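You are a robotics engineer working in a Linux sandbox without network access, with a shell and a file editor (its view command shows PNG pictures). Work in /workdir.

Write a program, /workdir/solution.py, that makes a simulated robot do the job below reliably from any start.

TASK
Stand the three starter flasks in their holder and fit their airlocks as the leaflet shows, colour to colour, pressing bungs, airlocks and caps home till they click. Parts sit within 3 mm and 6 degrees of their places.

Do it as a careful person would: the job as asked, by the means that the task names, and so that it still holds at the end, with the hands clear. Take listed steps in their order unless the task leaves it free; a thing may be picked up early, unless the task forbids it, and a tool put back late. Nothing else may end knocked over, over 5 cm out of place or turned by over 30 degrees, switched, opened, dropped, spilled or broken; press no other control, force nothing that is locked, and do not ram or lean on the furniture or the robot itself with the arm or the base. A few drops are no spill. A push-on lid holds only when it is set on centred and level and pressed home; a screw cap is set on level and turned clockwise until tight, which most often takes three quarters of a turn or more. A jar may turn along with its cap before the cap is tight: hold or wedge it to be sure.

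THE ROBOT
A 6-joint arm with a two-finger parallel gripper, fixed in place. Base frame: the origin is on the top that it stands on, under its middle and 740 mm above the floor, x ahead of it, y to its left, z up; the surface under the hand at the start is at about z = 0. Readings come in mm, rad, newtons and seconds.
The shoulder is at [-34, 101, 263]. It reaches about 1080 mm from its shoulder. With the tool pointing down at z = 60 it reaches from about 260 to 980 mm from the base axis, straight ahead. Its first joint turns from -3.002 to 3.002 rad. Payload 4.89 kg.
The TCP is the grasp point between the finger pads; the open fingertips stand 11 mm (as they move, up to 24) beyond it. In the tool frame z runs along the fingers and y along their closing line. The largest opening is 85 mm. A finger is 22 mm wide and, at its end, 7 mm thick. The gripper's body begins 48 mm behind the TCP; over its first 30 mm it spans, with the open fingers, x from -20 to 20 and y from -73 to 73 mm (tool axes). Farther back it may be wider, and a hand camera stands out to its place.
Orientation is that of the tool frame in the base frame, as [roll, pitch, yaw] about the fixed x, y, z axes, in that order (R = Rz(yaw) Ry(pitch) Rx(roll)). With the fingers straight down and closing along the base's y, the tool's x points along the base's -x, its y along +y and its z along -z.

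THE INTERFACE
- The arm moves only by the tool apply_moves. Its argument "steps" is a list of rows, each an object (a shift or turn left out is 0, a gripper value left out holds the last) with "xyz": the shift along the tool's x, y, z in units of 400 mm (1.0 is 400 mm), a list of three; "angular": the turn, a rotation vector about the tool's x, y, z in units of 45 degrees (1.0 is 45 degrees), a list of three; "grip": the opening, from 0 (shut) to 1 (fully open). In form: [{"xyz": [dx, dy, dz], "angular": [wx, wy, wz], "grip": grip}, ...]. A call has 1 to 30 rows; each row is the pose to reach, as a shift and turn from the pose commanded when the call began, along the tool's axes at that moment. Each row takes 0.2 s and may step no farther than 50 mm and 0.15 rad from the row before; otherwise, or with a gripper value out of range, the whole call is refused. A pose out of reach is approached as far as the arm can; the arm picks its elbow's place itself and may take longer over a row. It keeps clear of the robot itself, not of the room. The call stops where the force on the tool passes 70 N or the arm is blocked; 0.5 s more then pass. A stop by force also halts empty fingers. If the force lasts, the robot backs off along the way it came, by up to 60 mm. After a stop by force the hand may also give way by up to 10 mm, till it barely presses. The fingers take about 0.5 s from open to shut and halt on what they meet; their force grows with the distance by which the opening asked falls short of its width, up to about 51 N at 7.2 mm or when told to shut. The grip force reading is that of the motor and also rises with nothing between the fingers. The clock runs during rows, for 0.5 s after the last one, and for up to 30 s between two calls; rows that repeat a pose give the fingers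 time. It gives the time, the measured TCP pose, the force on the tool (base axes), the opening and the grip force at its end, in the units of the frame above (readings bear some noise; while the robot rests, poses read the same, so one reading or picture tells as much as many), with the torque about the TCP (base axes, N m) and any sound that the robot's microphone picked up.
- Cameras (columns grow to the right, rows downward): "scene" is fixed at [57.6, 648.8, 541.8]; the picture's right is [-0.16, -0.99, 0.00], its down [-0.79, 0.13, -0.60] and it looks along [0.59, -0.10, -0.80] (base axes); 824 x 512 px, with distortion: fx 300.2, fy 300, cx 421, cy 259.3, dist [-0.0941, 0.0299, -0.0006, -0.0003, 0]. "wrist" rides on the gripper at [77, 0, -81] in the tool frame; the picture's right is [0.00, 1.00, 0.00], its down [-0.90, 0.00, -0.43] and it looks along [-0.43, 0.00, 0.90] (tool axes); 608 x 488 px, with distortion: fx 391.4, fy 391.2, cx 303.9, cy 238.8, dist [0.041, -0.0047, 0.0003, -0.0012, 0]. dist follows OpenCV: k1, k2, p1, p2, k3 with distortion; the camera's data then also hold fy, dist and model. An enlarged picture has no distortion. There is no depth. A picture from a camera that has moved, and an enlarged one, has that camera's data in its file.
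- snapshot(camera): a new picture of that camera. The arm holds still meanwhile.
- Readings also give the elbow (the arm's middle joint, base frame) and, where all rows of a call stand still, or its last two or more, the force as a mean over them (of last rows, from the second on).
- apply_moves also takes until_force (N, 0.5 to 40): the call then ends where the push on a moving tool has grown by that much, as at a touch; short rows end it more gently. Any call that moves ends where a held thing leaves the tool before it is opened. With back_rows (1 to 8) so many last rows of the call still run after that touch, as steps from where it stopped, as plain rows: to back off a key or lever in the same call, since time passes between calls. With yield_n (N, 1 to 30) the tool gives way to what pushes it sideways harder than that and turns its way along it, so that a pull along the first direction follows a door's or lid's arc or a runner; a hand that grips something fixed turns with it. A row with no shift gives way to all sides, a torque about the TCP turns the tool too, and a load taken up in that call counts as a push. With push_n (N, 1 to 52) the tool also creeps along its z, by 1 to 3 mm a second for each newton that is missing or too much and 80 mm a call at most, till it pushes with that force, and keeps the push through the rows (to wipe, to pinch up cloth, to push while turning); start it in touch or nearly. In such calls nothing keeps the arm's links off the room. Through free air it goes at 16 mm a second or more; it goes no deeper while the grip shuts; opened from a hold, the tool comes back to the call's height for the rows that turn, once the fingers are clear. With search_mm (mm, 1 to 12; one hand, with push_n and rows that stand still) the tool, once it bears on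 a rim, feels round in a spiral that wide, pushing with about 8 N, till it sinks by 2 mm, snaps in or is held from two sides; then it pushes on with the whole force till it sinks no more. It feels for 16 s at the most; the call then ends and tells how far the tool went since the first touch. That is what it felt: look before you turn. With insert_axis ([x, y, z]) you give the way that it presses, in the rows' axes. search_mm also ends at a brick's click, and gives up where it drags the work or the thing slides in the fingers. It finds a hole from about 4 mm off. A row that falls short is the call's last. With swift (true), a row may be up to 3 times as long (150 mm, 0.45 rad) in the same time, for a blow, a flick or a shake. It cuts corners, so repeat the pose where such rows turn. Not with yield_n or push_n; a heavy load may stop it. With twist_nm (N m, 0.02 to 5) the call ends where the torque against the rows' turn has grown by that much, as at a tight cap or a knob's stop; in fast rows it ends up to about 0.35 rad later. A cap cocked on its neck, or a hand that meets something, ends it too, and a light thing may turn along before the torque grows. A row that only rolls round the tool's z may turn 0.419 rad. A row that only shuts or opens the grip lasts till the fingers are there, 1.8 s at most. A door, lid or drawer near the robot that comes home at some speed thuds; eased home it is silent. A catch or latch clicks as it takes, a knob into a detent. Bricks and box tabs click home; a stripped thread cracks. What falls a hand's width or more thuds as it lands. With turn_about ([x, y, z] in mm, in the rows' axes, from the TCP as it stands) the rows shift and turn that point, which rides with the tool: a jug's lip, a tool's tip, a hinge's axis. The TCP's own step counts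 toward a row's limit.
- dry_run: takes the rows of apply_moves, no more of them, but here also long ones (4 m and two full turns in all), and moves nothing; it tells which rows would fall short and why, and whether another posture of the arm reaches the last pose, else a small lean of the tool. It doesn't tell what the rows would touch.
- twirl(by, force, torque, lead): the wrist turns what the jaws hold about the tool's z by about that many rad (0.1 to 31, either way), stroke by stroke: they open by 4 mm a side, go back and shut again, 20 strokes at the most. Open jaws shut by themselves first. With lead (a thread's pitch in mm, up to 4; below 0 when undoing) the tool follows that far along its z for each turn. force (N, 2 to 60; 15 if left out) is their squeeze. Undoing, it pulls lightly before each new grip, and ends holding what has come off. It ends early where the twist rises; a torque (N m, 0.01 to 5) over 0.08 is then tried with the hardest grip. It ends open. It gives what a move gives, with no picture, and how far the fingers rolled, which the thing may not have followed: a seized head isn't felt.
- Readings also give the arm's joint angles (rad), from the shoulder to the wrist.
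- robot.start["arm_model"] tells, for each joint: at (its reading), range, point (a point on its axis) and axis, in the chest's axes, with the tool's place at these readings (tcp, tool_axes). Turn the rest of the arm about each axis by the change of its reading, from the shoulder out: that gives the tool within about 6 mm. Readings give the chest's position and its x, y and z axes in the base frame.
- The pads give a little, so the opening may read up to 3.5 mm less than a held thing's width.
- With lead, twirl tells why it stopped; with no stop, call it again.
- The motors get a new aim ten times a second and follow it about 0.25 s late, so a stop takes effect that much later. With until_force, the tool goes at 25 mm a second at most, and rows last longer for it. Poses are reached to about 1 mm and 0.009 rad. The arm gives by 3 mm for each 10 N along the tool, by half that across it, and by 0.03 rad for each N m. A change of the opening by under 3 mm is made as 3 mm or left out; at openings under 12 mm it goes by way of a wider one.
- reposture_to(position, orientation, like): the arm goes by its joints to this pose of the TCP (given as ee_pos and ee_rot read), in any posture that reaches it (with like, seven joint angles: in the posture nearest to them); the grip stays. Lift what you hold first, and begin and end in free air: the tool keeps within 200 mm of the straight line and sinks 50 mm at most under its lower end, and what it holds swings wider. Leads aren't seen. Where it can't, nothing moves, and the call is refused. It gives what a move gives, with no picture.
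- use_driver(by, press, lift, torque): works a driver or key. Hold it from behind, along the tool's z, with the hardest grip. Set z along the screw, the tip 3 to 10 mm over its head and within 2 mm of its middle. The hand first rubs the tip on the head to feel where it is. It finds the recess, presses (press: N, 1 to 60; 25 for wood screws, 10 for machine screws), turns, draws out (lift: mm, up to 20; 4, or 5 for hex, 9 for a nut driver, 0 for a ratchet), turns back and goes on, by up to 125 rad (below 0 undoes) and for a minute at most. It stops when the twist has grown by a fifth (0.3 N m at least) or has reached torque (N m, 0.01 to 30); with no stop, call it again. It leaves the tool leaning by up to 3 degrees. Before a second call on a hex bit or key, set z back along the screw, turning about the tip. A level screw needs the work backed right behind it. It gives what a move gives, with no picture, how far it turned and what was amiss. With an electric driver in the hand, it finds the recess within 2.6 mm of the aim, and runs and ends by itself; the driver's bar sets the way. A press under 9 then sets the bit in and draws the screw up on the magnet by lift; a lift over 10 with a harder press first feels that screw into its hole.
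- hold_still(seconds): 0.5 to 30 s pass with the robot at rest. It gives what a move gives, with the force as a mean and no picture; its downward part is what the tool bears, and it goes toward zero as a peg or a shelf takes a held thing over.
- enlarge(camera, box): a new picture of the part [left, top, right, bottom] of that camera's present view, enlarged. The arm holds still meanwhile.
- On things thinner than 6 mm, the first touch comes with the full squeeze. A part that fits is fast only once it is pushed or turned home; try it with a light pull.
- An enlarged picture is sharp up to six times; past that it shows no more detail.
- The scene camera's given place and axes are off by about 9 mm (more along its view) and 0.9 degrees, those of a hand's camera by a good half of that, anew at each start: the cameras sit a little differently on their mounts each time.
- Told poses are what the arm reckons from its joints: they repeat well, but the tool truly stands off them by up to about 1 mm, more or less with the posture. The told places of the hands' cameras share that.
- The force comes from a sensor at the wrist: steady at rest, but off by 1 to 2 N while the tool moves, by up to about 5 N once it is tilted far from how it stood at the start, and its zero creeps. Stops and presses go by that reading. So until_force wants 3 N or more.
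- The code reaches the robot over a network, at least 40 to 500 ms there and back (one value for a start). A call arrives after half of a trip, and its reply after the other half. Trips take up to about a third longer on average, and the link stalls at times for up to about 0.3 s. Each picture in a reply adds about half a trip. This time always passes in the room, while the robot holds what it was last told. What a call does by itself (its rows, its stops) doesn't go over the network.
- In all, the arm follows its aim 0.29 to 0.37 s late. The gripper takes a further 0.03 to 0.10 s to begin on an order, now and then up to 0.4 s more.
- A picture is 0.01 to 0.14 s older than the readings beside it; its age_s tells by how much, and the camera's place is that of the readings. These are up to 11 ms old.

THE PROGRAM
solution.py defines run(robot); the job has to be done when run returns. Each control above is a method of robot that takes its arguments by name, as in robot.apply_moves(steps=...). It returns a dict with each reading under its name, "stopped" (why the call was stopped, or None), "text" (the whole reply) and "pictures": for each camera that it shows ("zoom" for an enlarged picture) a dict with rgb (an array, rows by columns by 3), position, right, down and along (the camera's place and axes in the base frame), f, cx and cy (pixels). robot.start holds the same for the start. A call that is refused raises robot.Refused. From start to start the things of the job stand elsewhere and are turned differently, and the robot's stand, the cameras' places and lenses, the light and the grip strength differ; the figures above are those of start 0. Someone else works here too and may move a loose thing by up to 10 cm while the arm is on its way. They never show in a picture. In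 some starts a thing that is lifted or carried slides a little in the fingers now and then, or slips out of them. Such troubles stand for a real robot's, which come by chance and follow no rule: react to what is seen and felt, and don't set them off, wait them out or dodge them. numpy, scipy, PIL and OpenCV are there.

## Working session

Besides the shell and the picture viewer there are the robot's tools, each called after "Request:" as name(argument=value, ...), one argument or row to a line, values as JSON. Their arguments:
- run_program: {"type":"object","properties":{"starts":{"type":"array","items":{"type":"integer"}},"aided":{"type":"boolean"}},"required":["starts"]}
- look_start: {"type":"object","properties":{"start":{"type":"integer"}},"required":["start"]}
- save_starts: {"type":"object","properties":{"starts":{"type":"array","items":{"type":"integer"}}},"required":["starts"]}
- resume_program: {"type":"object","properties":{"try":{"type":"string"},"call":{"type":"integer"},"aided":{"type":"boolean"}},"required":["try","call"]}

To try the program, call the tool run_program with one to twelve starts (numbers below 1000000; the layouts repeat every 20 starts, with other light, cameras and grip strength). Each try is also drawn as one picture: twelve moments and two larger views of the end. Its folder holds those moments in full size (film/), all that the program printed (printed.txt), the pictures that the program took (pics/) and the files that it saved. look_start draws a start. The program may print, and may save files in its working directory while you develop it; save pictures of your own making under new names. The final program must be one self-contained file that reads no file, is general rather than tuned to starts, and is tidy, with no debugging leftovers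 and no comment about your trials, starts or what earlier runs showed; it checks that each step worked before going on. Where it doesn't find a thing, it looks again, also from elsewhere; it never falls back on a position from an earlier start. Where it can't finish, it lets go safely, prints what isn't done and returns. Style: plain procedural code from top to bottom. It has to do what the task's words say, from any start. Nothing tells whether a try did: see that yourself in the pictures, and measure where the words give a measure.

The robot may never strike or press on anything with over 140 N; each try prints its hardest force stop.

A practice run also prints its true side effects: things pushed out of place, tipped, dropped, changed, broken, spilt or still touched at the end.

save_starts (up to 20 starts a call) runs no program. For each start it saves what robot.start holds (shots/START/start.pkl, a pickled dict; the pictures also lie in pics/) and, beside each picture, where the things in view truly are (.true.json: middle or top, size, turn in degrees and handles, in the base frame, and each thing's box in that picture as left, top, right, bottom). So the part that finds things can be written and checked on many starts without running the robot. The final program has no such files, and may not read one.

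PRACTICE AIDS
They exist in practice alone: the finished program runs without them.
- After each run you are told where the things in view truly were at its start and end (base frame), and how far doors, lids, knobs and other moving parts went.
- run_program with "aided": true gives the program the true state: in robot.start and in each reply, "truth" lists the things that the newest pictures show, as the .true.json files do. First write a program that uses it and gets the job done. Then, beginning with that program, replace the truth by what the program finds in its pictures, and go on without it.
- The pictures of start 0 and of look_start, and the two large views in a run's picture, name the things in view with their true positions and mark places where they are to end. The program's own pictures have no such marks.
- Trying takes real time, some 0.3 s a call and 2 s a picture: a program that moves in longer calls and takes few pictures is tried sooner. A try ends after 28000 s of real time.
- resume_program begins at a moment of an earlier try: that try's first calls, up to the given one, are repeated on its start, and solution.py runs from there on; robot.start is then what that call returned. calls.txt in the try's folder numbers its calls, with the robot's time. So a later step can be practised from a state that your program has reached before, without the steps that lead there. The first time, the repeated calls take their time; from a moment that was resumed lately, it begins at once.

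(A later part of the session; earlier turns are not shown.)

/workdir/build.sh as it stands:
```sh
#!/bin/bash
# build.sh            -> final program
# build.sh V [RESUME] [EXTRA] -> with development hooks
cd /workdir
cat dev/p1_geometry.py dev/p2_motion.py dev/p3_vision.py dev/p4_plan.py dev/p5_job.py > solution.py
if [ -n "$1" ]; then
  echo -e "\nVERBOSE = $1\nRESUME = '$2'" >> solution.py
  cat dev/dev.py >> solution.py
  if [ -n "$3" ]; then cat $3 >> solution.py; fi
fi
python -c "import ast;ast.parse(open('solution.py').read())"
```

```bash
cd /workdir; sed -n 330,660p dev/p5_job.py
```

```text
        return height_over(seat)

    for sweep in range(3):
        spins, heights = (np.array([-3, -1, 1, 3]) + sweep % 2) * np.pi / 64, []
        for spin in spins:
            heights.append(height_at(spin, 19))
            if axis[2] > 0.999 and len(heights) > 1 and max(heights[-2:]) < min(heights[-2:] + [1]) + 0.4:
                return  # twice it came down equally far: it stands on the pocket's floor
        for spin in (np.angle(-np.array(heights) @ np.exp(16j * spins)) / 16, spins[np.argmin(heights)]):
            if height_at(spin, 21) < min(heights) + 0.5:
                return


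def hang_bell(part, pose):
    """Lower a bell into its airlock and true it up there: it lands without a hop only if it falls square.

    The hand turns in coarse steps, so it is rocked a little till it comes to rest true."""
    if not (bring(seat_of(part), ENTRY["bell"] + 4, 40, until_force=4) and bring(pose, 3, until_force=4)):
        return
    for attempt in range(30):
        error = np.cross(axis_of(part), axis_of(pose))
        if np.linalg.norm(error) < 0.0012 + 0.0001 * attempt:
            break
        R = turn(error / (1.5 + attempt / 2)) @ S.aim_R
        send([(S.aim_p, turn(0.03 * unit(S.random.normal(size=3))) @ R), (S.aim_p, R)])
    slide(S.aim_p + pose["o"] - part["o"], until_force=4)


def walk_bell(part, offset, shift, uphill):
    """Shift a bell in its airlock as one walks a barrel: the edge of one fingertip tips it and turns it about its rim."""
    seat, (p, R) = seat_of(part), plan_walk(part, shift, uphill)
    axis, S.opening = axis_of(seat), ONE_FINGER
    aside = unit(np.cross(np.cross(R[:, 1], axis), axis))  # the way in which it is tipped
    travel(p + HOVER * axis, R)
    steer(p + 22 * axis, R)
    rest, S.way_out = S.force, HOVER * axis
    if steer(p + 5 * axis, R, until_force=3) and steer(p + axis, R, until_force=3):
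        for _ in range(9):
            if (S.force - rest) @ axis < 2:
                slide(S.aim_p - 0.7 * axis)
        rim, p, R = seat["o"] + offset + 11 * aside, S.aim_p + 1.6 * aside, S.aim_R
        twists = turn(np.outer((0, 0.25, 0.5, 0.75, 1, 1), np.cross(shift, aside) @ axis / 11 * axis))
        send([(p - 0.8 * aside, R)] + [(rim + twist @ (p - rim), twist @ R) for twist in twists])
        slide(S.aim_p - 1.6 * aside + 1.5 * axis, step=0.7)
    back_off()


def centre_bell(part):
    """A bell lies loose in its airlock: bring it to the middle if it has landed well off that."""
    for attempt in range(6):
        offset = bell_offset(part)
        if offset is None or np.linalg.norm(offset) < 1.7 + 0.15 * attempt:
            return
        walk_bell(part, offset, -2.7 * unit(offset), uphill=attempt % 3 < 2)
    raise Trouble("it may stand off the middle of its airlock")


def flask_offset(flask):
    """How far a flask's foot stands off the middle of its pocket, seen against the holder in the same pictures."""
    pics = view(on_axis(flask, 40), 300)
    pics += view(on_axis(flask, 40), 300, pics)
    if not pics:
        raise Trouble("there is no place to look at it from")
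    parts = freedom(column(flask["colour"]), flask["o"], np.eye(3), (2, 2, 0.2), (0.002, 0.002, 0))
    adjust(pics, [on_table(S.holder, 0.7), parts], (8, 4, 2, 2))
    return (flask["o"] - to_world(S.holder, (pocket_x(flask["colour"]), 0, 0))) * (1, 1, 0)


def centre_flask(flask):
    """Pressing parts onto a flask can shift it into a corner of its pocket: slide it back, each time a little farther."""
    for attempt in range(5):
        offset = flask_offset(flask)
        if np.linalg.norm(offset) < 2:
            return
        p, R, way, away = plan_push(flask, -offset)
        start, S.opening = p - (np.linalg.norm(offset) + 3) * way, 0.0
        travel(start + away, R)
        steer(start + 0.3 * away, R, step=18)
        S.way_out = away
        if steer(start, R, until_force=4):
            steer(p + (0.5 + 0.7 * attempt) * way, R, step=1, until_force=6)
        slide(S.aim_p - 3 * way, step=1)
        back_off()
    raise Trouble("it may stand off the middle of its pocket")


def lower():
    """Lower the held part plumb till it touches."""
    slide(S.aim_p - (to_world(S.held, skin(S.held))[:, 2].min() + 8) * UP, step=17, until_force=4)


def let_go(place):
    """Open the fingers and draw back."""
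    S.held["state"] = "loose"
    S.held = S.grasp = None
    set_opening(place["opening"])
    S.way_out = place["away"]
    back_off()


def check_column(part):
    """See that a part stands where it belongs, on a flask that stands in its pocket."""
    kind, part["state"] = part["kind"], "fitted"
    pics, expected = [take_picture()], middle_of(part)
    measure_column(pics, part["colour"], {"flask": 0.008, "bung": 0.02}.get(kind, 0.003))
    if kind == "flask" and np.linalg.norm(middle_of(part) - expected) > min(3 + part["failures"], 6):
        part["state"] = "loose"
        raise Trouble("it does not stand well in its pocket")
    if not (shows_bell(pics, part) if kind == "bell" else colour_shown(pics[0], part) > 0.2):
        part["state"] = "loose"
        raise Trouble("it is not to be seen in its place")


def fit(part):
    """Take a part to its seat, press it home and check it."""
    kind = part["kind"]
    if S.held is None:
        pick_up(part, [seat_of(part)])
    seat, place = carry(part, seat_of(part))
    bring(seat_of(part), ENTRY[kind] + 5)
    rest, S.clicked = S.force, False
    if kind == "bell":
        hang_bell(part, seat)
    elif kind == "flask":
        if not bring(seat, ENTRY[kind] + 4, ENTRY[kind] - 5, until_force=8):
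            raise Trouble("it did not go in")
        bring(seat, ENTRY[kind])
        settle(seat)
    else:
        feel_in(part, seat)
        press(axis_of(seat), rest)
    if kind != "bell":
        slide(S.p)  # ease off without dragging it aside
    check_hold()
    if kind == "bell" and height_over(seat) > 4:
        raise Trouble("it did not go in")
    let_go(place)
    part.update(seat_of(part), state="seated")
    if kind in ("flask", "bell") or S.clicked:
        check_column(part)
    if kind == "bell":
        centre_bell(part)


def press_down(part):
    """Press a part that rests on its seat home with the fingertips."""
    seat = seat_of(part)
    pushes = grasps_for(part, [(HOLDS[part["kind"]][0][0], length_of(part), 0, (0, 12, 24, 36, 48), 0)])
    ways = [(push, way) for push in pushes if (way := plan_reach(part, seat, push))]
    if not ways:
        raise Trouble("there is no room to press it")
    push, way = min(ways, key=lambda pair: pair[0]["cost"] + pair[1]["cost"])
    p, R = hand_pose(seat, push, way["spin"])
    S.opening = 25.0
    travel(p + HOVER * axis_of(seat), R)
    rest, S.clicked, S.way_out = S.force, False, way["away"]
    steer(p - 5 * axis_of(seat), R, until_force=5)
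    press(axis_of(seat), rest)
    slide(S.p + 6 * axis_of(seat))
    back_off()
    if not S.clicked:
        raise Trouble("it did not click")
    part.update(seat)
    check_column(part)


def move_aside(part):
    """Put a part down on a free spot of the table, or else back where it was taken from."""
    spots = free_spots(part)
    if S.held is None:
        spots = [pick_up(part, spots)]
    ways = [(spot, dict(spot, o=spot["o"] + lift * UP)) for lift in (0, 10) for spot in spots + [S.grasp["origin"]]]
    spot, over = next((way for way in ways if plan_reach(part, way[1], S.grasp)), ways[0])
    _, place = carry(part, over)
    if angle_between(axis_of(part), axis_of(spot)) < 0.15:  # the hand has no room to follow a wider swing
        bring(spot, 26)
    lower()
    check_hold()
    let_go(place)
    part.update(spot, failures=part["failures"], moves=part["moves"] + 1)
    look_again(part)
    look_along(part)


def make_room(part):
    """Move a part aside if that is easy, and else the nearest loose one that can be taken."""
    part["failures"] += 1
    gaps = [(distance_to(part, to_world(other, skin(other))).min(), other) for other in S.parts
            if other["state"] == "loose" and other is not part and other["moves"] < 2]
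    neighbours = [(other, np.inf) for gap, other in sorted(gaps, key=lambda pair: pair[0]) if gap < 70]
    for other, most in [(part, 140)] + neighbours + [(part, np.inf)]:
        if plan_move(other, free_spots(other), most) is not None:
            return move_aside(other)
    raise Trouble("there is no room to take it")


def recover(part):
    """After a step has failed, get the hand clear; a part that it doesn't hold has to be looked for anew."""
    if S.held is not None and not fills_hand(S.grasp):
        part, S.held, S.grasp = S.held, None, None
        S.way_out = 40 * UP
    back_off()
    if S.held is None and part["state"] not in ("seated", "fitted"):
        part["state"] = "lost"


# ---------------------------------------------------------------- the job

TRIES = 10
FAULTS = (Trouble, ValueError, cv2.error)  # a measurement can also fail for want of anything to measure


def begin(robot):
    S.robot, S.held, S.grasp, S.way_out, S.clicked, S.opening = robot, None, None, None, False, 85.0
    S.fixtures, S.parts, S.faces = [], [], {}
    S.keep_out, S.doubt = BENCH_GEAR + UNSEEN, 35.0  # the doubt about where the wall is
    S.mount, S.mount_slack, S.cast = np.zeros(6), 7.0, np.zeros((2, 2))
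    S.random = np.random.default_rng(0)
    note(robot.start)
    S.aim_p, S.aim_R = S.p, S.R
    wrist = robot.start["pictures"]["wrist"]
    S.camera_place = (np.array(wrist["position"]) - S.p) @ S.R
    S.camera_axes = turn(turn_vector(np.array([wrist["right"], wrist["down"], wrist["along"]]) @ S.R))


def given_up(part):
    """Whether this part, or one that goes under it, has failed too often."""
    return any(other["colour"] == part["colour"] and other["state"] != "fitted" and other["failures"] >= TRIES
               and STEPS.index(other["kind"]) <= STEPS.index(part["kind"]) for other in S.parts)


def next_part():
    """The part to fit next: of the first step that isn't done, the one whose seat is farthest off."""
    for kind in STEPS:
        waiting = [part for part in S.parts if part["kind"] == kind and part["state"] != "fitted" and not given_up(part)]
        if waiting:
            return max(waiting, key=lambda part: (part["state"] in ("held", "seated"), np.linalg.norm(seat_of(part)["o"][:2])))
    return None


def work():
    """Fit one part after the other, and deal with whatever comes between."""
    for _ in range(100):
        part = next_part()
        if part is None and S.held is None or S.held is not None and S.held["failures"] > TRIES + 2:
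            return
        lost = [other for other in S.parts if other["state"] == "lost" and not given_up(other)]
        blocking = [other for other in S.parts if other["state"] == "loose" and other["failures"] < TRIES
                    and is_in_the_way(other)]
        if S.held is not None:
            again = S.held is part and not blocking and S.grasp["tries"] < 3 and S.grasp["firm"]
            part, action = S.held, fit if again else move_aside
        elif lost:
            part, action = lost[0], search
        elif part["state"] == "seated":
            action = press_down
        elif blocking:
            part, action = blocking[0], make_room
        else:
            plan = plan_move(part, [seat_of(part)], np.inf if part["failures"] else 200)
            action = make_room if plan is None or part["failures"] % 5 == 4 else fit
        try:
            action(part)
        except FAULTS as trouble:
            print(f"{name_of(part)}: {trouble}")
            part["failures"] += 1
            recover(part)


def standing_flasks():
    return [part for part in S.parts if (part["kind"], part["state"]) == ("flask", "fitted")]


def true_up():
    """See to it that the flasks that stand plumb are still in the middle of their pockets."""
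    for flask in standing_flasks():
        if axis_of(flask)[2] > 0.999 and S.held is None:
            try:
                centre_flask(flask)
            except FAULTS as trouble:
                print(f"{name_of(flask)}: {trouble}")
                back_off()


def finish():
    """Set down whatever is still held, take the hand clear and look the work over."""
    if S.held is not None:
        lower()
        let_go({"opening": 70, "away": -STAND_OFF * S.R[:, 2]})
    pics = view(on_axis(S.holder, 150), 430)
    if not pics:
        slide(S.aim_p + 100 * UP)
    for colour in COLOURS:
        if pics and column(colour):
            measure_column(pics, colour)
            top = max(column(colour), key=lambda part: part["o"][2])
            if colour_shown(pics[0], top) < 0.2:
                top["state"] = "lost"


def report():
    left = [f"{colour} {kind}" for kind in STEPS for colour in COLOURS
            if not S.parts or part_named(kind, colour)["state"] != "fitted"]
    print("Not done: " + ", ".join(left) if left else "All three flasks stand in the holder with their airlocks fitted.")
    for flask in standing_flasks():
        place = to_world(S.holder, (pocket_x(flask["colour"]), 0, POCKET_FLOOR + length_of(flask) / 2))
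        off, lean = np.linalg.norm(middle_of(flask) - place), np.degrees(angle_between(axis_of(flask), UP))
        if off > 3:
            print(f"The {name_of(flask)} leans by {lean:.1f} degrees in its pocket; its middle is {off:.1f} mm off its place.")


def run(robot):
    begin(robot)
    try:
        survey()
        work()
        true_up()
    except FAULTS as trouble:
        print(f"Stopped: {trouble}.")
    if S.parts:
        finish()
    report()
```

```bash
cd /workdir; cat dev/p2_motion.py; cat dev/dev.py; cat tmp/lib.py
```

```text
# ---------------------------------------------------------------- moving

ROW_MM, ROW_RAD = 47.0, 0.14
JOINT_LEVER = np.array([800.0, 700.0, 520.0, 330.0, 330.0, 260.0])
TRAVEL_MARGIN = 18.0


def set_pose(p, R):
    S.p, S.R = p, R
    if S.held is not None:
        S.held["o"], S.held["R"] = p + R @ S.grasp["o"], R @ S.grasp["R"]


def note(reply):
    """Keep a reply's readings."""
    S.reply = reply
    set_pose(np.array(reply["ee_pos"], float), Rotation.from_euler("xyz", reply["ee_rot"]).as_matrix())
    S.force = np.array(reply["wrist_force"], float)
    S.width, S.joints = reply["grip_width"], np.delete(reply["joint angles"], 2)
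    S.clicked = S.clicked or any(sound in str(reply.get("heard")) for sound in ("snap", "click"))


def send(poses, **options):
    """Take the tool through the poses; False if it was stopped or fell short."""
    for first in range(0, len(poses), 30):
        batch = poses[first:first + 30]
        rows = [{"xyz": (S.aim_R.T @ (p - S.aim_p) / 400).tolist(),
                 "angular": (turn_vector(S.aim_R.T @ R) / (np.pi / 4)).tolist(),
                 "grip": S.opening / 85} for p, R in batch]
        try:
            note(S.robot.apply_moves(steps=rows, **options))
        except S.robot.Refused as refusal:
            raise Trouble(f"a move was refused ({refusal})")
        S.aim_p, S.aim_R = batch[-1]
        if S.reply["stopped"] or "out of reach" in S.reply["text"]:
            S.aim_p, S.aim_R = S.p, S.R
            return False
    return True


def straight(p0, R0, p1, R1, step):
    """Poses along a straight line, without its first."""
    twist = turn_vector(R1 @ R0.T)
    count = int(max(1, np.ceil(np.linalg.norm(p1 - p0) / step), np.ceil(np.linalg.norm(twist) / ROW_RAD)))
    return [(p0 + s * (p1 - p0), turn(s * twist) @ R0) for s in np.arange(1, count + 1) / count]


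def slide(p, R=None, step=25.0, **options):
    """Take the tool's aim straight to a pose."""
    return send(straight(S.aim_p, S.aim_R, p, S.aim_R if R is None else R, step), **options)


def steer(p, R, **options):
    """Take the tool itself straight to a pose, allowing for how far it now stands off its aim."""
    return slide(p + S.aim_p - S.p, R @ S.R.T @ S.aim_R, **options)


def set_opening(opening):
    S.opening = float(np.clip(opening, 0, 85))
    send([(S.aim_p, S.aim_R)])


def carries_flask():
    return S.held is not None and S.held["kind"] == "flask" and is_upright(S.grasp["origin"])


def travel_slack(q):
    """For rows of joint angles, by how much the needs of free travel are exceeded: to keep clear of things, to pass
    over the loose ones wherever they may have been moved, to keep a held flask upright and the elbow off the wall."""
    fingers, rest = clearance(q, max(S.width, S.opening), S.grasp)
    _, p, R = arm_axes(q)
    points = hand_balls(S.width)[:, :3] if S.held is None else to_world(S.grasp, skin(S.grasp))
    flasks_about = S.held is None and any(part["kind"] == "flask" and part["state"] != "fitted" for part in S.parts)
    height = p[:, 2] + (R[:, 2] @ points.T).min(1) - (145 if flasks_about else 50)
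    upright = 0 * height
    if carries_flask():
        upright = 200 * (0.2 - angle_between(R @ axis_of(S.grasp), UP))
    return np.stack([np.minimum(fingers, rest + 4) - TRAVEL_MARGIN, height, upright, elbow_room(q)], 1)


def way_stations(ends, spread, count):
    """Postures to travel by: above and inside both ends and upright along the wall, or else scattered between them."""
    if count:
        share = S.random.uniform(-0.1, 1.1, (count, 1))
        q = ends[0] + share * (ends[1] - ends[0]) + spread * S.random.normal(size=(count, 6))
        _, p, R = arm_axes(np.clip(q, JOINT_LOW, JOINT_HIGH))
        p[:, 2] = S.random.uniform(min(*arm_axes(ends)[1][:, 2], 400), 480, count)
        if carries_flask():
            R = np.array([align(r @ axis_of(S.grasp), UP) @ r for r in R])
    else:
        _, p, R = arm_axes(ends)
        moves = [(up, inward) for up in (0, 35, 80, 140, 220) for inward in (0, 110, 240) if up or inward]
        p = np.vstack([p + up * UP - inward * unit((p - SHOULDER) * (1, 1, 0)) for up, inward in moves])
        upright = ends + ends[:, 1:2] * (0, -1, 1, 0, 0, 0)
        upright[:, 0] = yaw_of(S.holder)
        _, along_wall, axes = arm_axes(upright)
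        p, R = np.vstack([p, along_wall]), np.vstack([R] * len(moves) + [axes])
    q = joints_for(p, R)
    q = q[in_range(q)]
    return q[np.all(travel_slack(q) >= np.minimum(travel_slack(ends).min(0), 0), 1)] if len(q) else q


def find_route(start, goal):
    """Postures that lead clear of everything from start to goal, or None."""
    nodes = ends = np.array([start, goal])
    at_ends = travel_slack(ends) - (1, 3, 3, 1)
    checked = {}

    def is_free(a, b):
        q = np.linspace(nodes[a], nodes[b], int(np.linalg.norm((nodes[a] - nodes[b]) * JOINT_LEVER) / 20) + 3)
        from_ends = np.linalg.norm((q[:, None] - ends) * JOINT_LEVER, axis=-1)
        needed = (at_ends + from_ends[..., None] * (0.08, 0.3, 0.1, 0.01)).min(1)
        return np.all(travel_slack(q) >= np.minimum(needed, 0))

    for spread, count in ((0, 0), (0.25, 60), (0.5, 120), (0.9, 200)):
        nodes = np.vstack([nodes, way_stations(ends, spread, count)])
        cost = np.linalg.norm((nodes[:, None] - nodes) * JOINT_LEVER, axis=-1) + 60
        for (a, b), free in checked.items():
            if not free:
                cost[a, b] = cost[b, a] = 0
        for _ in range(150):
            before = dijkstra(cost, indices=0, return_predecessors=True)[1]
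            if before[1] < 0:
                break
            path = [1]
            while path[0] != 0:
                path.insert(0, before[path[0]])
            for a, b in zip(path, path[1:]):
                if (a, b) not in checked:
                    checked[a, b] = is_free(a, b)
                if not checked[a, b]:
                    cost[a, b] = cost[b, a] = 0
                    break
            else:
                return nodes[path]
    return None


def take_working_posture():
    """Swing an arm that stands in another posture, as with its wrist turned over, off the wall and bring it round there."""
    ahead, away = arm_axes(S.joints[None])[1][0] - SHOULDER, to_world(S.holder, (0, -150, 0)) - SHOULDER
    swing = np.arctan2(np.cross(ahead, away)[2], ahead[:2] @ away[:2])
    _, points, axes = arm_axes(S.joints + np.linspace(0, swing, int(abs(swing) / 0.05) + 2)[:, None] * (1, 0, 0, 0, 0, 0))
    send(list(zip(points, axes)))
    q = np.array([np.arctan2(away[1], away[0]) - 0.27, 0, np.pi / 2, np.pi / 2, np.pi / 2, 0])
    _, (p,), (R,) = arm_axes(q[None])
    try:
        note(S.robot.reposture_to(position=p.tolist(), orientation=Rotation.from_matrix(R).as_euler("xyz").tolist(),
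                                  like=np.insert(q, 2, 0).tolist()))
    except S.robot.Refused as refusal:
        raise Trouble(f"the arm could not take its working posture ({refusal})")
    S.aim_p, S.aim_R = S.p, S.R


def travel(p, R):
    """Take the tool to a pose in free air, round whatever is in the way."""
    if abs(S.joints - joints_for(S.p, S.R)).max() > 1:
        take_working_posture()
    route = find_route(joints_for(S.aim_p, S.aim_R), joints_for(p, R))
    if route is None:
        raise Trouble("no free way for the arm")
    poses = []
    for a, b in zip(route, route[1:]):
        _, points, axes = arm_axes(np.linspace(a, b, 41))
        shifts = np.linalg.norm(np.diff(points, axis=0), axis=1) / ROW_MM
        turns = np.linalg.norm(turn_vector(axes[1:] @ axes[:-1].transpose(0, 2, 1)), axis=1) / ROW_RAD
        effort = np.r_[0, np.cumsum(np.maximum(shifts, turns) + 1e-6)]
        shares = np.interp(np.linspace(0, effort[-1], int(effort[-1] * 1.02) + 2)[1:], effort, np.linspace(0, 1, 41))
        _, points, axes = arm_axes(a + shares[:, None] * (b - a))
        poses += list(zip(points, axes)) + [(points[-1], axes[-1])]
    if not send(poses[:-1]):
        raise Trouble(f"the arm was stopped on its way ({S.reply['stopped'] or 'out of reach'})")
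    if np.linalg.norm(S.p - S.aim_p) > 5 or np.linalg.norm(turn_vector(S.R @ S.aim_R.T)) > 0.03:
        S.aim_p, S.aim_R = S.p, S.R


def viewpoint(target, distance, away_from=(), along=None):
    """A tool pose that shows the target to the hand's camera: not from the given directions, and from steeply above
    or else as nearly along a line as can be."""
    tilts, bearings, rolls = np.meshgrid(np.radians([4, 14, 24, 34, 44, 54]), np.arange(12) * np.pi / 6,
                                         np.arange(12) * np.pi / 6)
    tilts, bearings, rolls = tilts.ravel(), bearings.ravel(), rolls.ravel()
    outward = np.stack([np.sin(tilts) * np.cos(bearings), np.sin(tilts) * np.sin(bearings), np.cos(tilts)], 1)
    right = unit(np.cross(outward, np.stack([np.cos(rolls), np.sin(rolls), 0 * rolls], 1)))
    R = np.stack([right, np.cross(-outward, right), -outward], -1) @ turn([-0.1, 0, 0]) @ S.camera_axes
    p = target + distance * outward - R @ S.camera_place
    q = joints_for(p, R)
    cost = np.linalg.norm((q - joints_for(S.aim_p, S.aim_R)) * JOINT_LEVER, axis=1) + 900 * tilts
    if along is not None:
        cost += 3000 * np.arccos(np.minimum(abs(outward @ along), 1))
    for direction in away_from:
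        cost += 3000 * np.maximum(0.55 - angle_between(outward, direction), 0)
    possible = in_range(q) & (elbow_room(q) > 8)
    order = [i for i in np.argsort(cost) if possible[i]]
    for i in order[:300]:
        sight = target + np.arange(70, distance, 15)[:, None] * outward[i]
        blocked = any(distance_to(thing, sight).min() < 12 < distance_to(thing, target)
                      for thing in known_things() if thing is not S.held)
        if not blocked and np.all(travel_slack(q[i:i + 1]) >= (8, 0, 0, 0)):
            return p[i], R[i]
    raise Trouble("no place to look from")


# ================================================================ development hooks (not part of the final program)
import pickle, time, os, copy
np.set_printoptions(precision=1, suppress=True, linewidth=200)
D = types.SimpleNamespace(calls=0, truth=[], n=0, verbose=VERBOSE)
NAMES = {'flask': 'taped flask', 'bung': 'bung', 'airlock': 'banded airlock', 'bell': 'white airlock bell', 'cap': 'dust cap'}

class Proxy:
    def __init__(self, robot): self.r = robot; self.start = robot.start; self.Refused = robot.Refused
    def __getattr__(self, name):
        def call(**kw):
            D.calls += 1
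            reply = getattr(self.r, name)(**kw)
            if reply.get('truth') and name == 'snapshot': D.truth = reply['truth']
            if name == 'snapshot': D.raw = reply['pictures'].get('wrist')
            if 'leant' in reply.get('text', ''): say(0, '  LEANT', D.calls, [l for l in reply['text'].split('\n') if 'leant' in l])
            return reply
        return call

def state():
    return copy.deepcopy({k: v for k, v in vars(S).items() if k not in ('robot', 'reply', 'faces')})

def true_of(part):
    c = [t for t in D.truth if NAMES[part['kind']] in t['name'] and (part['kind'] == 'bell' or part['colour'] in t['name'])]
    return min(c, key=lambda t: np.linalg.norm(t['centre'] - middle_of(part))) if c else None

def err(part):
    t = true_of(part)
    a = axis_of(part)
    return f"[{name_of(part)} est {middle_of(part)} tilt {np.degrees(np.arccos(np.clip(a[2], -1, 1))):.1f}" + (f" err {middle_of(part) - t['centre']} true tilt {t['tilt']} z {t['foot_top_z']}]" if t else "]")

def wrap(name, before=None, after=None):
    old = globals()[name]
    def new(*a, **k):
        if before: before(*a, **k)
        out = old(*a, **k)
        if after: after(out, *a, **k)
        return out
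    globals()[name] = new

def say(level, *a):
    text = ' '.join(str(x) for x in a)
    if level <= D.verbose: print(text)
    with open('full.txt', 'a') as f: f.write(text + '\n')

def on_picture(pic):
    D.n += 1
    os.makedirs('log', exist_ok=True)
    pickle.dump((D.raw, state(), D.truth), open(f'log/p{D.calls:04d}.pkl', 'wb'))

def checkpoint(tag):
    def f(part, *a):
        os.makedirs('log', exist_ok=True)
        pickle.dump(state(), open(f'log/c{D.calls:04d}.pkl', 'wb'))
        say(1, f"== {tag} {name_of(part)} {part['colour']} call {D.calls} t {S.reply['time']} cpu {time.process_time():.0f}")
    return f

def on_send(ok, poses, **k):
    extra = f" h {S.held['o']}" if S.held is not None else ''
    say(3, f"    {D.calls} t{S.reply['time']} n{len(poses)} {k or ''} p {S.p} off {S.p - S.aim_p} F {S.force} T {np.array(S.reply['torque']).round(2).tolist()} w {S.width}{extra} {S.reply.get('heard') or ''} {(S.reply['stopped'] or '')[:60]}")

def on_plan(plan, part, goals, *a):
    if plan is None: say(2, '  plan: none for', name_of(part)); return
    g, pick, goal = plan
    say(2, f"  plan {name_of(part)}: lean {np.degrees(np.arctan2(-g['R'][0, 2], -g['R'][2, 2])):.0f} lowest {g['lowest']} cost {g['cost']:.0f}+{pick['cost']:.0f} open {pick['opening']} away {pick['away']}")

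wrap('take_picture', after=on_picture)
wrap('fit', before=checkpoint('fit'), after=lambda out, part: say(1, '  done', 'clicked' if S.clicked else 'NO CLICK', err(part)))
wrap('move_aside', before=checkpoint('aside'), after=lambda out, part: say(1, '  done', err(part)))
wrap('send', after=on_send)
wrap('plan_move', after=on_plan)
wrap('look_again', after=lambda out, part, *a: say(2, f'  look {D.calls}: moved {0 if out else 99}', err(part)))
wrap('look_at_load', before=lambda part, goal: setattr(D, 'g', dict(S.grasp)),
     after=lambda out, part, goal: say(2, f'  load {D.calls}: shift', on_axis(S.grasp, S.grasp['height']) - on_axis(D.g, D.g['height']), 'turn', np.degrees(turn_vector(S.grasp['R'] @ D.g['R'].T)), err(part), *[err(c) for c in column(part['colour'])[-1:]]))
wrap('survey', after=lambda out: say(1, 'survey', S.holder['o'], S.mount[:3], np.degrees(S.mount[3:]), [f['kind'] for f in S.fixtures], 'lost', [name_of(p) for p in S.parts if p['state'] == 'lost']))
wrap('search', before=lambda part, *a: say(1, '  SEARCH', name_of(part), D.calls))

wrap('recover', before=lambda part: say(1, '  RECOVER', name_of(part), D.calls, S.p, S.width))
wrap('press_down', before=checkpoint('press'))
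_run = run
def run(robot):
    robot = Proxy(robot)
    if RESUME:
        D.calls = int(RESUME[-8:-4])
        S.robot, S.faces = robot, {}
        st = pickle.load(open(RESUME, 'rb'))
        vars(S).update(st[1] if isinstance(st, tuple) else st)
        p, R = S.p, S.R
        S.reply = dict(robot.start)
        (experiment if "experiment" in globals() else lambda: (work(), finish()))()
    else:
        _run(robot)

def on_finish(out):
    for t in D.truth:
        if 'flask' in t['name']:
            c = t['name'].split()[0]
            say(0, 'END', c, 'tilt', t['tilt'], t['foot_top_z'], 'centre in holder', to_local(S.holder, np.array(t['centre'])) - (pocket_x(c), 0, 0), 'est', to_local(S.holder, middle_of(part_named('flask', c))) - (pocket_x(c), 0, 0))
    say(0, 'cpu', round(time.process_time()))
wrap('finish', after=on_finish)

def on_settle(out, seat):
    say(1, '  settled', D.calls, 'height', round(height_over(seat), 2))
wrap('settle', after=on_settle)

def on_hang(out, part, pose):
    say(1, '  hung', D.calls - D.hang, 'calls, tilt mrad', round(1000 * angle_between(axis_of(part), axis_of(pose)), 1), 'off', part['o'] - pose['o'])
wrap('hang_bell', before=lambda *a: setattr(D, 'hang', D.calls), after=on_hang)

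def on_offset(out, part):
    t, a = true_of(part), true_of(part_named('airlock', part['colour']))
    true = t and a and np.array(t['centre']) - a['centre'] - 8 * axis_of(seat_of(part))
    if getattr(D, 'walk', None) is not None and out is not None:
        off, shift, R = D.walk
        F = np.array([unit(shift), unit(np.cross(axis_of(seat_of(part)), shift))]).T
        say(1, '  WALK', part['colour'], 'from', off @ F, 'moved', (out - off) @ F, 'finger y at', round(np.degrees(np.arctan2(*(R[:, 1] @ F)))), 'F', D.force)
    D.walk = None
    say(1, '  OFFSET', part['colour'], D.calls, out, None if out is None else round(np.linalg.norm(out), 1), 'true', true)
wrap('bell_offset', after=on_offset)
wrap('walk_bell', after=lambda out, part, offset, shift, uphill: setattr(D, 'walk', (offset, shift, S.R)))
wrap('slide', before=lambda *a, **k: k.get('step') == 0.7 and setattr(D, 'force', S.force))
D.force = None

def on_flask_offset(out, flask):
    t = true_of(flask); c = true_of(part_named('cap', flask['colour'])); b = true_of(dict(part_named('bell', flask['colour'])))
    say(1, '  FLASK', flask['colour'], D.calls, (out @ S.holder['R'])[:2], round(np.linalg.norm(out), 1), 'true', t and (to_local(S.holder, np.array(t['centre'])) - (pocket_x(flask['colour']), 0, 0))[:2], t and t['centre'], t and t['tilt'], 'bell', b and b['centre'])
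wrap('flask_offset', after=on_flask_offset)
import sys,time,pickle,os
os.chdir('/workdir')
for f in ('p1_geometry','p2_motion','p3_vision','p4_plan','p5_job'): exec(compile(open(f'dev/{f}.py').read(),f'dev/{f}.py','exec'))
np.set_printoptions(precision=2,suppress=True,linewidth=200)
def reset():
    S.camera_place=np.array([76.9,-.05,-80.2]); S.camera_axes=np.array([[0,1,0],[-.9027,0,-.4303],[-.4303,0,.9027]])
    S.doubt=0; S.held=S.grasp=None; S.clicked=False; S.opening=85.
    S.fixtures, S.parts, S.faces, S.keep_out = [], [], {}, BENCH_GEAR + UNSEEN
    S.mount, S.mount_slack, S.cast = np.zeros(6), 7.0, np.zeros((2,2))
    S.random = np.random.default_rng(0)
PAL=np.array([(0,0,255),(0,255,255),(255,80,0),(255,255,255),(0,120,0),(200,0,200),(0,255,0)],np.uint8)
def overlay(pic,things=None,k=1):
    numbers,faces,looks=draw(pic,known_things() if things is None else things)
    L=cv2.resize(looks[numbers].astype(np.uint8),None,fx=k,fy=k,interpolation=0)
    im=cv2.resize(np.clip(pic['rgb'][:,:,::-1],0,255).astype(np.uint8),None,fx=k,fy=k,interpolation=cv2.INTER_CUBIC)
    e=(cv2.morphologyEx(L,cv2.MORPH_GRADIENT,np.ones((2,2)))>0)
    im[e]=(0,255,0)
    return im
def maps_im(pic):
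    return np.clip(pic['maps'][...,:4]@PAL[:4].astype(np.float32)+0.25*pic['rgb'][:,:,::-1],0,255).astype(np.uint8)
def mont(ims,n,path='tmp/a.png',size=None):
    ims=[cv2.resize(i,size) if size else i for i in ims]
    while len(ims)%n: ims.append(np.zeros_like(ims[0]))
    cv2.imwrite(path,np.vstack([np.hstack(ims[i:i+n]) for i in range(0,len(ims),n)]))
S.doubt=0
NAMES={'flask':'taped flask','bung':'bung','airlock':'banded airlock','bell':'bell','cap':'dust cap'}
def true_of(part,T):
    c=[t for t in T if NAMES[part['kind']] in t['name'] and (part['kind']=='bell' or part['colour'] in t['name'])]
    return min(c,key=lambda t:np.linalg.norm(t['centre']-middle_of(part))) if c else None
def from_truth(T):
    out={}
    for t in T:
        for k,n in NAMES.items():
            if n in t['name'] and (k!='bell' or 'white' in t['name']):
                c=t['name'].split()[0]; c='red' if c=='white' else c
                if k=='airlock':
                    if t['tilt']!=90 or t['centre'][2]!=17: continue
                    a=level(np.radians(t['yaw']-90))
                else:
                    if t['tilt']>0: continue
                    a=UP
                p=new_thing(k,c,np.array(t['centre'])-a*OUTLINE[k][0][-1]/2,align(UP,a)); p['flat']=True
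                out[(t['name'],tuple(t['centre']))]=p
    return list(out.values())
def load_run(run):
    reset(); L=pickle.load(open(f'runs/{run}/log.pkl','rb')); pics=[]; T=[]
    for tag,raw,S.p,S.R,S.width,tr in L:
        pics.append(prepare(raw,tag!='scene')); T+=tr or []
    fit,S.holder=find_holder(pics[:1]); pics=pics[2:]
    grid=to_world(S.holder,grid_of((-380,-300),(400,180),0,10.))
    S.cast=np.median(top_view(pics,[chroma(p) for p in pics],grid).reshape(-1,2),0)-TABLE_CHROMA
    for p in pics: classify(p,S.cast)
    o=S.holder['o']
    fit,S.holder=find_holder(pics,o[:2]-260,o[:2]+260,4.)
    adjust(pics,[on_table(S.holder)],(14,10,6,3,2),True); S.mount_slack=2
    return pics,T
def load_pic(run,call):
    raw,st,T=pickle.load(open(f'runs/{run}/log/p{call:04d}.pkl','rb'))
    S.faces={}; vars(S).update(st); S.cast=np.broadcast_to(S.cast,(2,2))
    return classify(prepare(raw,True),S.cast),T
def crop(im,pic,P,half,k):
    c=(project(pic,P)*k).astype(int); h=int(half*k)
    im=cv2.copyMakeBorder(im,h,h,h,h,cv2.BORDER_CONSTANT)
    c=np.clip(c,0,np.array(im.shape[1::-1])-2*h)
    return im[c[1]:c[1]+2*h,c[0]:c[0]+2*h]
def rgb_im(pic,k=1): return cv2.resize(np.clip(pic['rgb'][:,:,::-1],0,255).astype(np.uint8),None,fx=k,fy=k,interpolation=cv2.INTER_CUBIC)
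def fine_overlay(pic,things,k=4,reach=None):
    im=rgb_im(pic,k)
    for thing,look,outline,pts in outlines(pic,things):
        cv2.polylines(im,[np.round(((outline+0.5)*k-0.5)*16).astype(np.int32)],True,(0,255,0) if look<BARE else (0,140,0),1,cv2.LINE_AA,4)
    if reach:
        pts,n,off=find_edges(pic,draw(pic,known_things()),things,reach)
        for p in project(pic,pts)+n*off[:,None]: cv2.circle(im,tuple(np.round(((p+0.5)*k-0.5)*16).astype(int).tolist()),24,(255,0,255),-1,cv2.LINE_AA,4)
    return im
def load_zoom(run,call):
    raw,st,T=pickle.load(open(f'runs/{run}/log/z{call:04d}.pkl','rb'))
    S.faces={}; vars(S).update(st); S.cast=np.broadcast_to(S.cast,(2,2))
    return raw,T
```

```bash
cd /workdir; ./build.sh 0; cat runs/116_start2041/printed.txt; cat runs/116_start2034/printed.txt
```

```text
red flask: there is no room to take it
red flask: there is no room to take it
red flask: there is no room to take it
red flask: there is no room to take it
red flask: there is no room to take it
red flask: there is no room to take it
Not done: red flask, red bung, red airlock, red bell, red cap
The yellow flask leans by 4.9 degrees in its pocket; its middle is 3.6 mm off its place.
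bell: it did not go in
bell: it did not go in
bell: it did not go in
All three flasks stand in the holder with their airlocks fitted.
The yellow flask leans by 4.7 degrees in its pocket; its middle is 4.0 mm off its place.
```

Request:
run_program(
  starts=[2041,2034],
  aided=true,
)

```text
start 2041: the program ran to its end; ended at 543 s after 331 calls; force stops 0; side effects: none; picture: runs/117_start2041/film.png
truly, at the start (base frame, mm): red taped flask middle [1093.0, -148.0, 70.0], turned -129.0 degrees; white airlock bell middle [798.0, -151.0, 21.0], turned -102.0 degrees; yellow taped flask middle [945.0, -374.0, 70.0], turned -95.0 degrees; white airlock bell middle [573.0, -144.0, 21.0], turned -166.0 degrees; blue taped flask middle [771.0, -21.0, 70.0], turned 78.0 degrees; white airlock bell middle [709.0, -391.0, 21.0], turned 94.0 degrees; red bung middle [398.0, -164.0, 16.0], turned -30.0 degrees; red banded airlock middle [497.0, -213.0, 17.0], turned 162.0 degrees; red dust cap middle [397.0, -265.0, 6.0], turned 17.0 degrees; yellow bung middle [648.0, -366.0, 16.0], turned -7.0 degrees; yellow banded airlock middle [805.0, -349.0, 22.0], turned -48.0 degrees; yellow dust cap middle [654.0, -120.0, 6.0], turned 107.0 degrees; blue bung middle [547.0, -526.0, 16.0], turned -122.0 degrees; blue banded airlock middle [521.0, -318.0, 17.0], turned 95.0 degrees; blue dust cap middle [407.0, -347.0, 6.0], turned 23.0 degrees
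truly, at the end (base frame, mm): red taped flask middle [868.0, -257.0, 76.0], turned -86.0 degrees; white airlock bell middle [653.0, -257.0, 185.0], turned -128.0 degrees; yellow taped flask middle [757.0, -259.0, 78.0], turned 171.0 degrees; white airlock bell middle [749.0, -265.0, 187.0], turned -178.0 degrees; blue taped flask middle [652.0, -257.0, 76.0], turned 54.0 degrees; white airlock bell middle [869.0, -257.0, 185.0], turned 117.0 degrees; red bung middle [868.0, -257.0, 142.0], turned -15.0 degrees; red banded airlock middle [868.0, -257.0, 177.0], turned 105.0 degrees; red dust cap middle [868.0, -257.0, 221.0], turned 46.0 degrees; yellow bung middle [753.0, -263.0, 144.0], turned 3.0 degrees; yellow banded airlock middle [751.0, -264.0, 179.0], turned 97.0 degrees; yellow dust cap middle [749.0, -267.0, 223.0], turned 100.0 degrees; blue bung middle [652.0, -257.0, 142.0], turned -100.0 degrees; blue banded airlock middle [652.0, -257.0, 177.0], turned 129.0 degrees; blue dust cap middle [652.0, -257.0, 221.0], turned 45.0 degrees
END red tilt 0 [6.0, 146.0] centre in holder [-0.  0. 76.] est [-0.8  0.4 75.3]
END yellow tilt 4 [4.0, 153.0] centre in holder [ 3.   1.6 78. ] est [ 2.7  1.6 77.9]
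END blue tilt 0 [6.0, 146.0] centre in holder [-0.  -0.8 76. ] est [-0.8  0.1 75. ]
cpu 80
All three flasks stand in the holder with their airlocks fitted.
The yellow flask leans by 4.5 degrees in its pocket; its middle is 3.7 mm off its place.

start 2034: the program ran to its end; ended at 584 s after 351 calls; force stops 0; side effects: none; picture: runs/117_start2034/film.png
truly, at the start (base frame, mm): red taped flask middle [280.0, 293.0, 70.0], turned -144.0 degrees; white airlock bell middle [39.0, 632.0, 21.0], turned -114.0 degrees; yellow taped flask middle [10.0, 472.0, 70.0], turned 58.0 degrees; white airlock bell middle [17.0, 562.0, 21.0], turned -154.0 degrees; blue taped flask middle [126.0, 236.0, 70.0], turned 70.0 degrees; white airlock bell middle [279.0, 775.0, 21.0], turned -34.0 degrees; red bung middle [75.0, 934.0, 16.0], turned -167.0 degrees; red banded airlock middle [164.0, 646.0, 25.0], turned -125.0 degrees; red dust cap middle [111.0, 787.0, 6.0], turned 4.0 degrees; yellow bung middle [191.0, 808.0, 16.0], turned -64.0 degrees; yellow banded airlock middle [324.0, 659.0, 17.0], turned 38.0 degrees; yellow dust cap middle [-148.0, 853.0, 6.0], turned 8.0 degrees; blue bung middle [163.0, 914.0, 16.0], turned -62.0 degrees; blue banded airlock middle [32.0, 766.0, 17.0], turned -172.0 degrees; blue dust cap middle [375.0, 812.0, 6.0], turned -44.0 degrees
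truly, at the end (base frame, mm): red taped flask middle [144.0, 431.0, 76.0], turned -117.0 degrees; white airlock bell middle [135.0, 548.0, 187.0], turned -106.0 degrees; yellow taped flask middle [141.0, 543.0, 78.0], turned 59.0 degrees; white airlock bell middle [144.0, 431.0, 185.0], turned 178.0 degrees; blue taped flask middle [143.0, 648.0, 76.0], turned 146.0 degrees; white airlock bell middle [142.0, 647.0, 185.0], turned -37.0 degrees; red bung middle [144.0, 431.0, 142.0], turned -93.0 degrees; red banded airlock middle [144.0, 431.0, 177.0], turned -95.0 degrees; red dust cap middle [144.0, 431.0, 221.0], turned -13.0 degrees; yellow bung middle [137.0, 547.0, 144.0], turned -72.0 degrees; yellow banded airlock middle [135.0, 549.0, 179.0], turned -14.0 degrees; yellow dust cap middle [133.0, 551.0, 223.0], turned -14.0 degrees; blue bung middle [143.0, 648.0, 142.0], turned -1.0 degrees; blue banded airlock middle [143.0, 648.0, 177.0], turned -37.0 degrees; blue dust cap middle [143.0, 648.0, 221.0], turned -29.0 degrees
END red tilt 0 [6.0, 146.0] centre in holder [-0.1  0.3 76. ] est [-0.3 -1.9 75.9]
END yellow tilt 4 [5.0, 152.0] centre in holder [ 3.9  3.8 78. ] est [ 3.9  2.1 77.8]
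END blue tilt 0 [6.0, 146.0] centre in holder [ 0.9  2.3 76. ] est [ 0.3  0.3 75.9]
cpu 86
All three flasks stand in the holder with their airlocks fitted.
The yellow flask leans by 4.4 degrees in its pocket; its middle is 4.8 mm off its place.
```

```bash
cd /workdir; grep -v "^    " runs/117_start2041/full.txt | head -30 | cut -c1-220; ls runs/117_start2041/log | head -30; sed -n 1,60p runs/116_start2041/calls.txt | cut -c1-160
```

```text
survey [ 760.4 -257.1   -0. ] [ 3.5  1.5 -3.9] [-0.6 -0.   0.3] ['leaflet', 'stand'] lost []
  plan yellow flask: lean -15 lowest 113 cost 4+5 open 53 away [-18.    2.4  67.6]
  plan yellow bung: lean -0 lowest 22 cost 0+0 open 56 away [ 0. -0. 70.]
  plan yellow airlock: lean 75 lowest 38 cost 8+7 open 51.5 away [-11.  -23.6  65. ]
  plan blue airlock: lean 75 lowest 52 cost 0+6 open 51.5 away [18.1  2.2 67.6]
  plan bell: lean -0 lowest 33 cost 0+0 open 39.5 away [ 0. -0. 70.]
  plan bell: lean -12 lowest 32 cost 15+2 open 39.5 away [12.6 -7.3 68.5]
  plan red flask: lean -45 lowest 113 cost 12+9 open 53 away [-47.8 -12.8  49.5]
== fit red flask red call 20 t 32.3 cpu 38
  plan red flask: lean -45 lowest 113 cost 12+9 open 53 away [-47.8 -12.8  49.5]
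  look 22: moved 0 [red flask est [1092.5 -147.6   70. ] tilt 0.0 err [-0.5  0.4  0. ] true tilt 0 z [0.0, 140.0]]
  load 28: shift [0.9 0.3 0.1] turn [ 0.  -0.6  0.1] [red flask est [ 868.8 -257.1  122.3] tilt 0.7 err [-0.2 -0.1  0.3] true tilt 0 z [52.0, 192.0]]
  settled 33 height 0.74
  done NO CLICK [red flask est [ 867.6 -257.8   76. ] tilt 0.4 err [-0.4 -0.8 -0. ] true tilt 0 z [6.0, 146.0]]
  plan yellow flask: lean 15 lowest 113 cost 4+5 open 53 away [-15.7   9.1  67.6]
  plan yellow bung: lean -0 lowest 22 cost 0+0 open 56 away [ 0. -0. 70.]
  plan yellow airlock: lean 75 lowest 38 cost 8+7 open 51.5 away [-11.  -23.6  65. ]
  plan blue airlock: lean 75 lowest 52 cost 0+6 open 51.5 away [18.1  2.2 67.6]
  plan bell: lean -0 lowest 33 cost 0+0 open 39.5 away [ 0. -0. 70.]
  plan bell: lean 12 lowest 32 cost 15+2 open 39.5 away [ 8.9 11.5 68.5]
  plan yellow flask: lean 15 lowest 113 cost 4+5 open 53 away [-15.7   9.1  67.6]
== fit yellow flask yellow call 37 t 91.2 cpu 44
  plan yellow flask: lean 15 lowest 113 cost 4+5 open 53 away [-15.7   9.1  67.6]
  look 39: moved 0 [yellow flask est [ 944.4 -374.    70. ] tilt 0.0 err [-0.6  0.   0. ] true tilt 0 z [0.0, 140.0]]
  load 45: shift [-0.5  0.1 -1.2] turn [ 0.1  0.3 -0. ] [yellow flask est [ 755.7 -261.   125.4] tilt 5.2 err [0.7 1.  1.4] true tilt 5 z [50.0, 199.0]]
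  settled 53 height 1.07
  done NO CLICK [yellow flask est [ 757.5 -259.2   78.6] tilt 5.2 err [ 0.5  0.8 -0.4] true tilt 5 z [4.0, 153.0]]
  plan yellow bung: lean -0 lowest 22 cost 0+0 open 56 away [ 0. -0. 70.]
  plan yellow airlock: lean 75 lowest 38 cost 8+7 open 51.5 away [-11.  -23.6  65. ]
  plan blue airlock: lean 75 lowest 52 cost 0+6 open 51.5 away [18.1  2.2 67.6]
c0020.pkl
c0037.pkl
c0057.pkl
c0074.pkl
c0094.pkl
c0112.pkl
c0130.pkl
c0148.pkl
c0167.pkl
c0185.pkl
c0215.pkl
c0249.pkl
c0268.pkl
c0286.pkl
c0303.pkl
p0004.pkl
p0006.pkl
p0008.pkl
p0010.pkl
p0012.pkl
p0014.pkl
p0016.pkl
p0018.pkl
p0020.pkl
p0022.pkl
p0028.pkl
p0037.pkl
p0039.pkl
p0045.pkl
p0057.pkl
1 1.1 s apply_moves
2 1.2 s snapshot
3 8.3 s apply_moves
4 8.4 s snapshot
5 15.5 s apply_moves
6 15.6 s snapshot
7 17.5 s apply_moves
8 17.6 s snapshot
9 20.7 s apply_moves
10 20.8 s snapshot
11 23.4 s apply_moves
12 23.5 s snapshot
13 26.1 s apply_moves
14 26.2 s snapshot
15 28.3 s apply_moves
16 28.4 s snapshot
17 30.7 s apply_moves
18 30.8 s snapshot
19 32.7 s apply_moves
20 32.8 s snapshot
21 66.3 s apply_moves
22 66.4 s snapshot
23 71.1 s apply_moves
24 71.2 s snapshot
25 73.3 s apply_moves
26 73.4 s snapshot
27 84.9 s apply_moves
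28 85.0 s snapshot
29 86.8 s apply_moves
30 86.9 s snapshot
31 96.7 s apply_moves
32 96.8 s snapshot
33 98.8 s apply_moves
34 98.9 s snapshot
35 108.8 s apply_moves
36 108.9 s snapshot
37 111.2 s apply_moves
38 111.3 s snapshot
39 119.9 s apply_moves
40 120.0 s snapshot
41 122.2 s apply_moves
42 122.5 s snapshot
43 134.9 s apply_moves
44 135.0 s snapshot
45 136.3 s apply_moves
46 138.4 s apply_moves
47 140.2 s apply_moves
48 141.5 s apply_moves
49 145.6 s apply_moves
50 145.6 s snapshot
51 147.1 s apply_moves
52 148.3 s apply_moves
53 149.3 s apply_moves
54 152.4 s apply_moves
55 155.3 s apply_moves
56 158.2 s apply_moves
57 161.3 s apply_moves
58 164.2 s apply_moves
59 165.1 s apply_moves
60 166.3 s apply_moves
```

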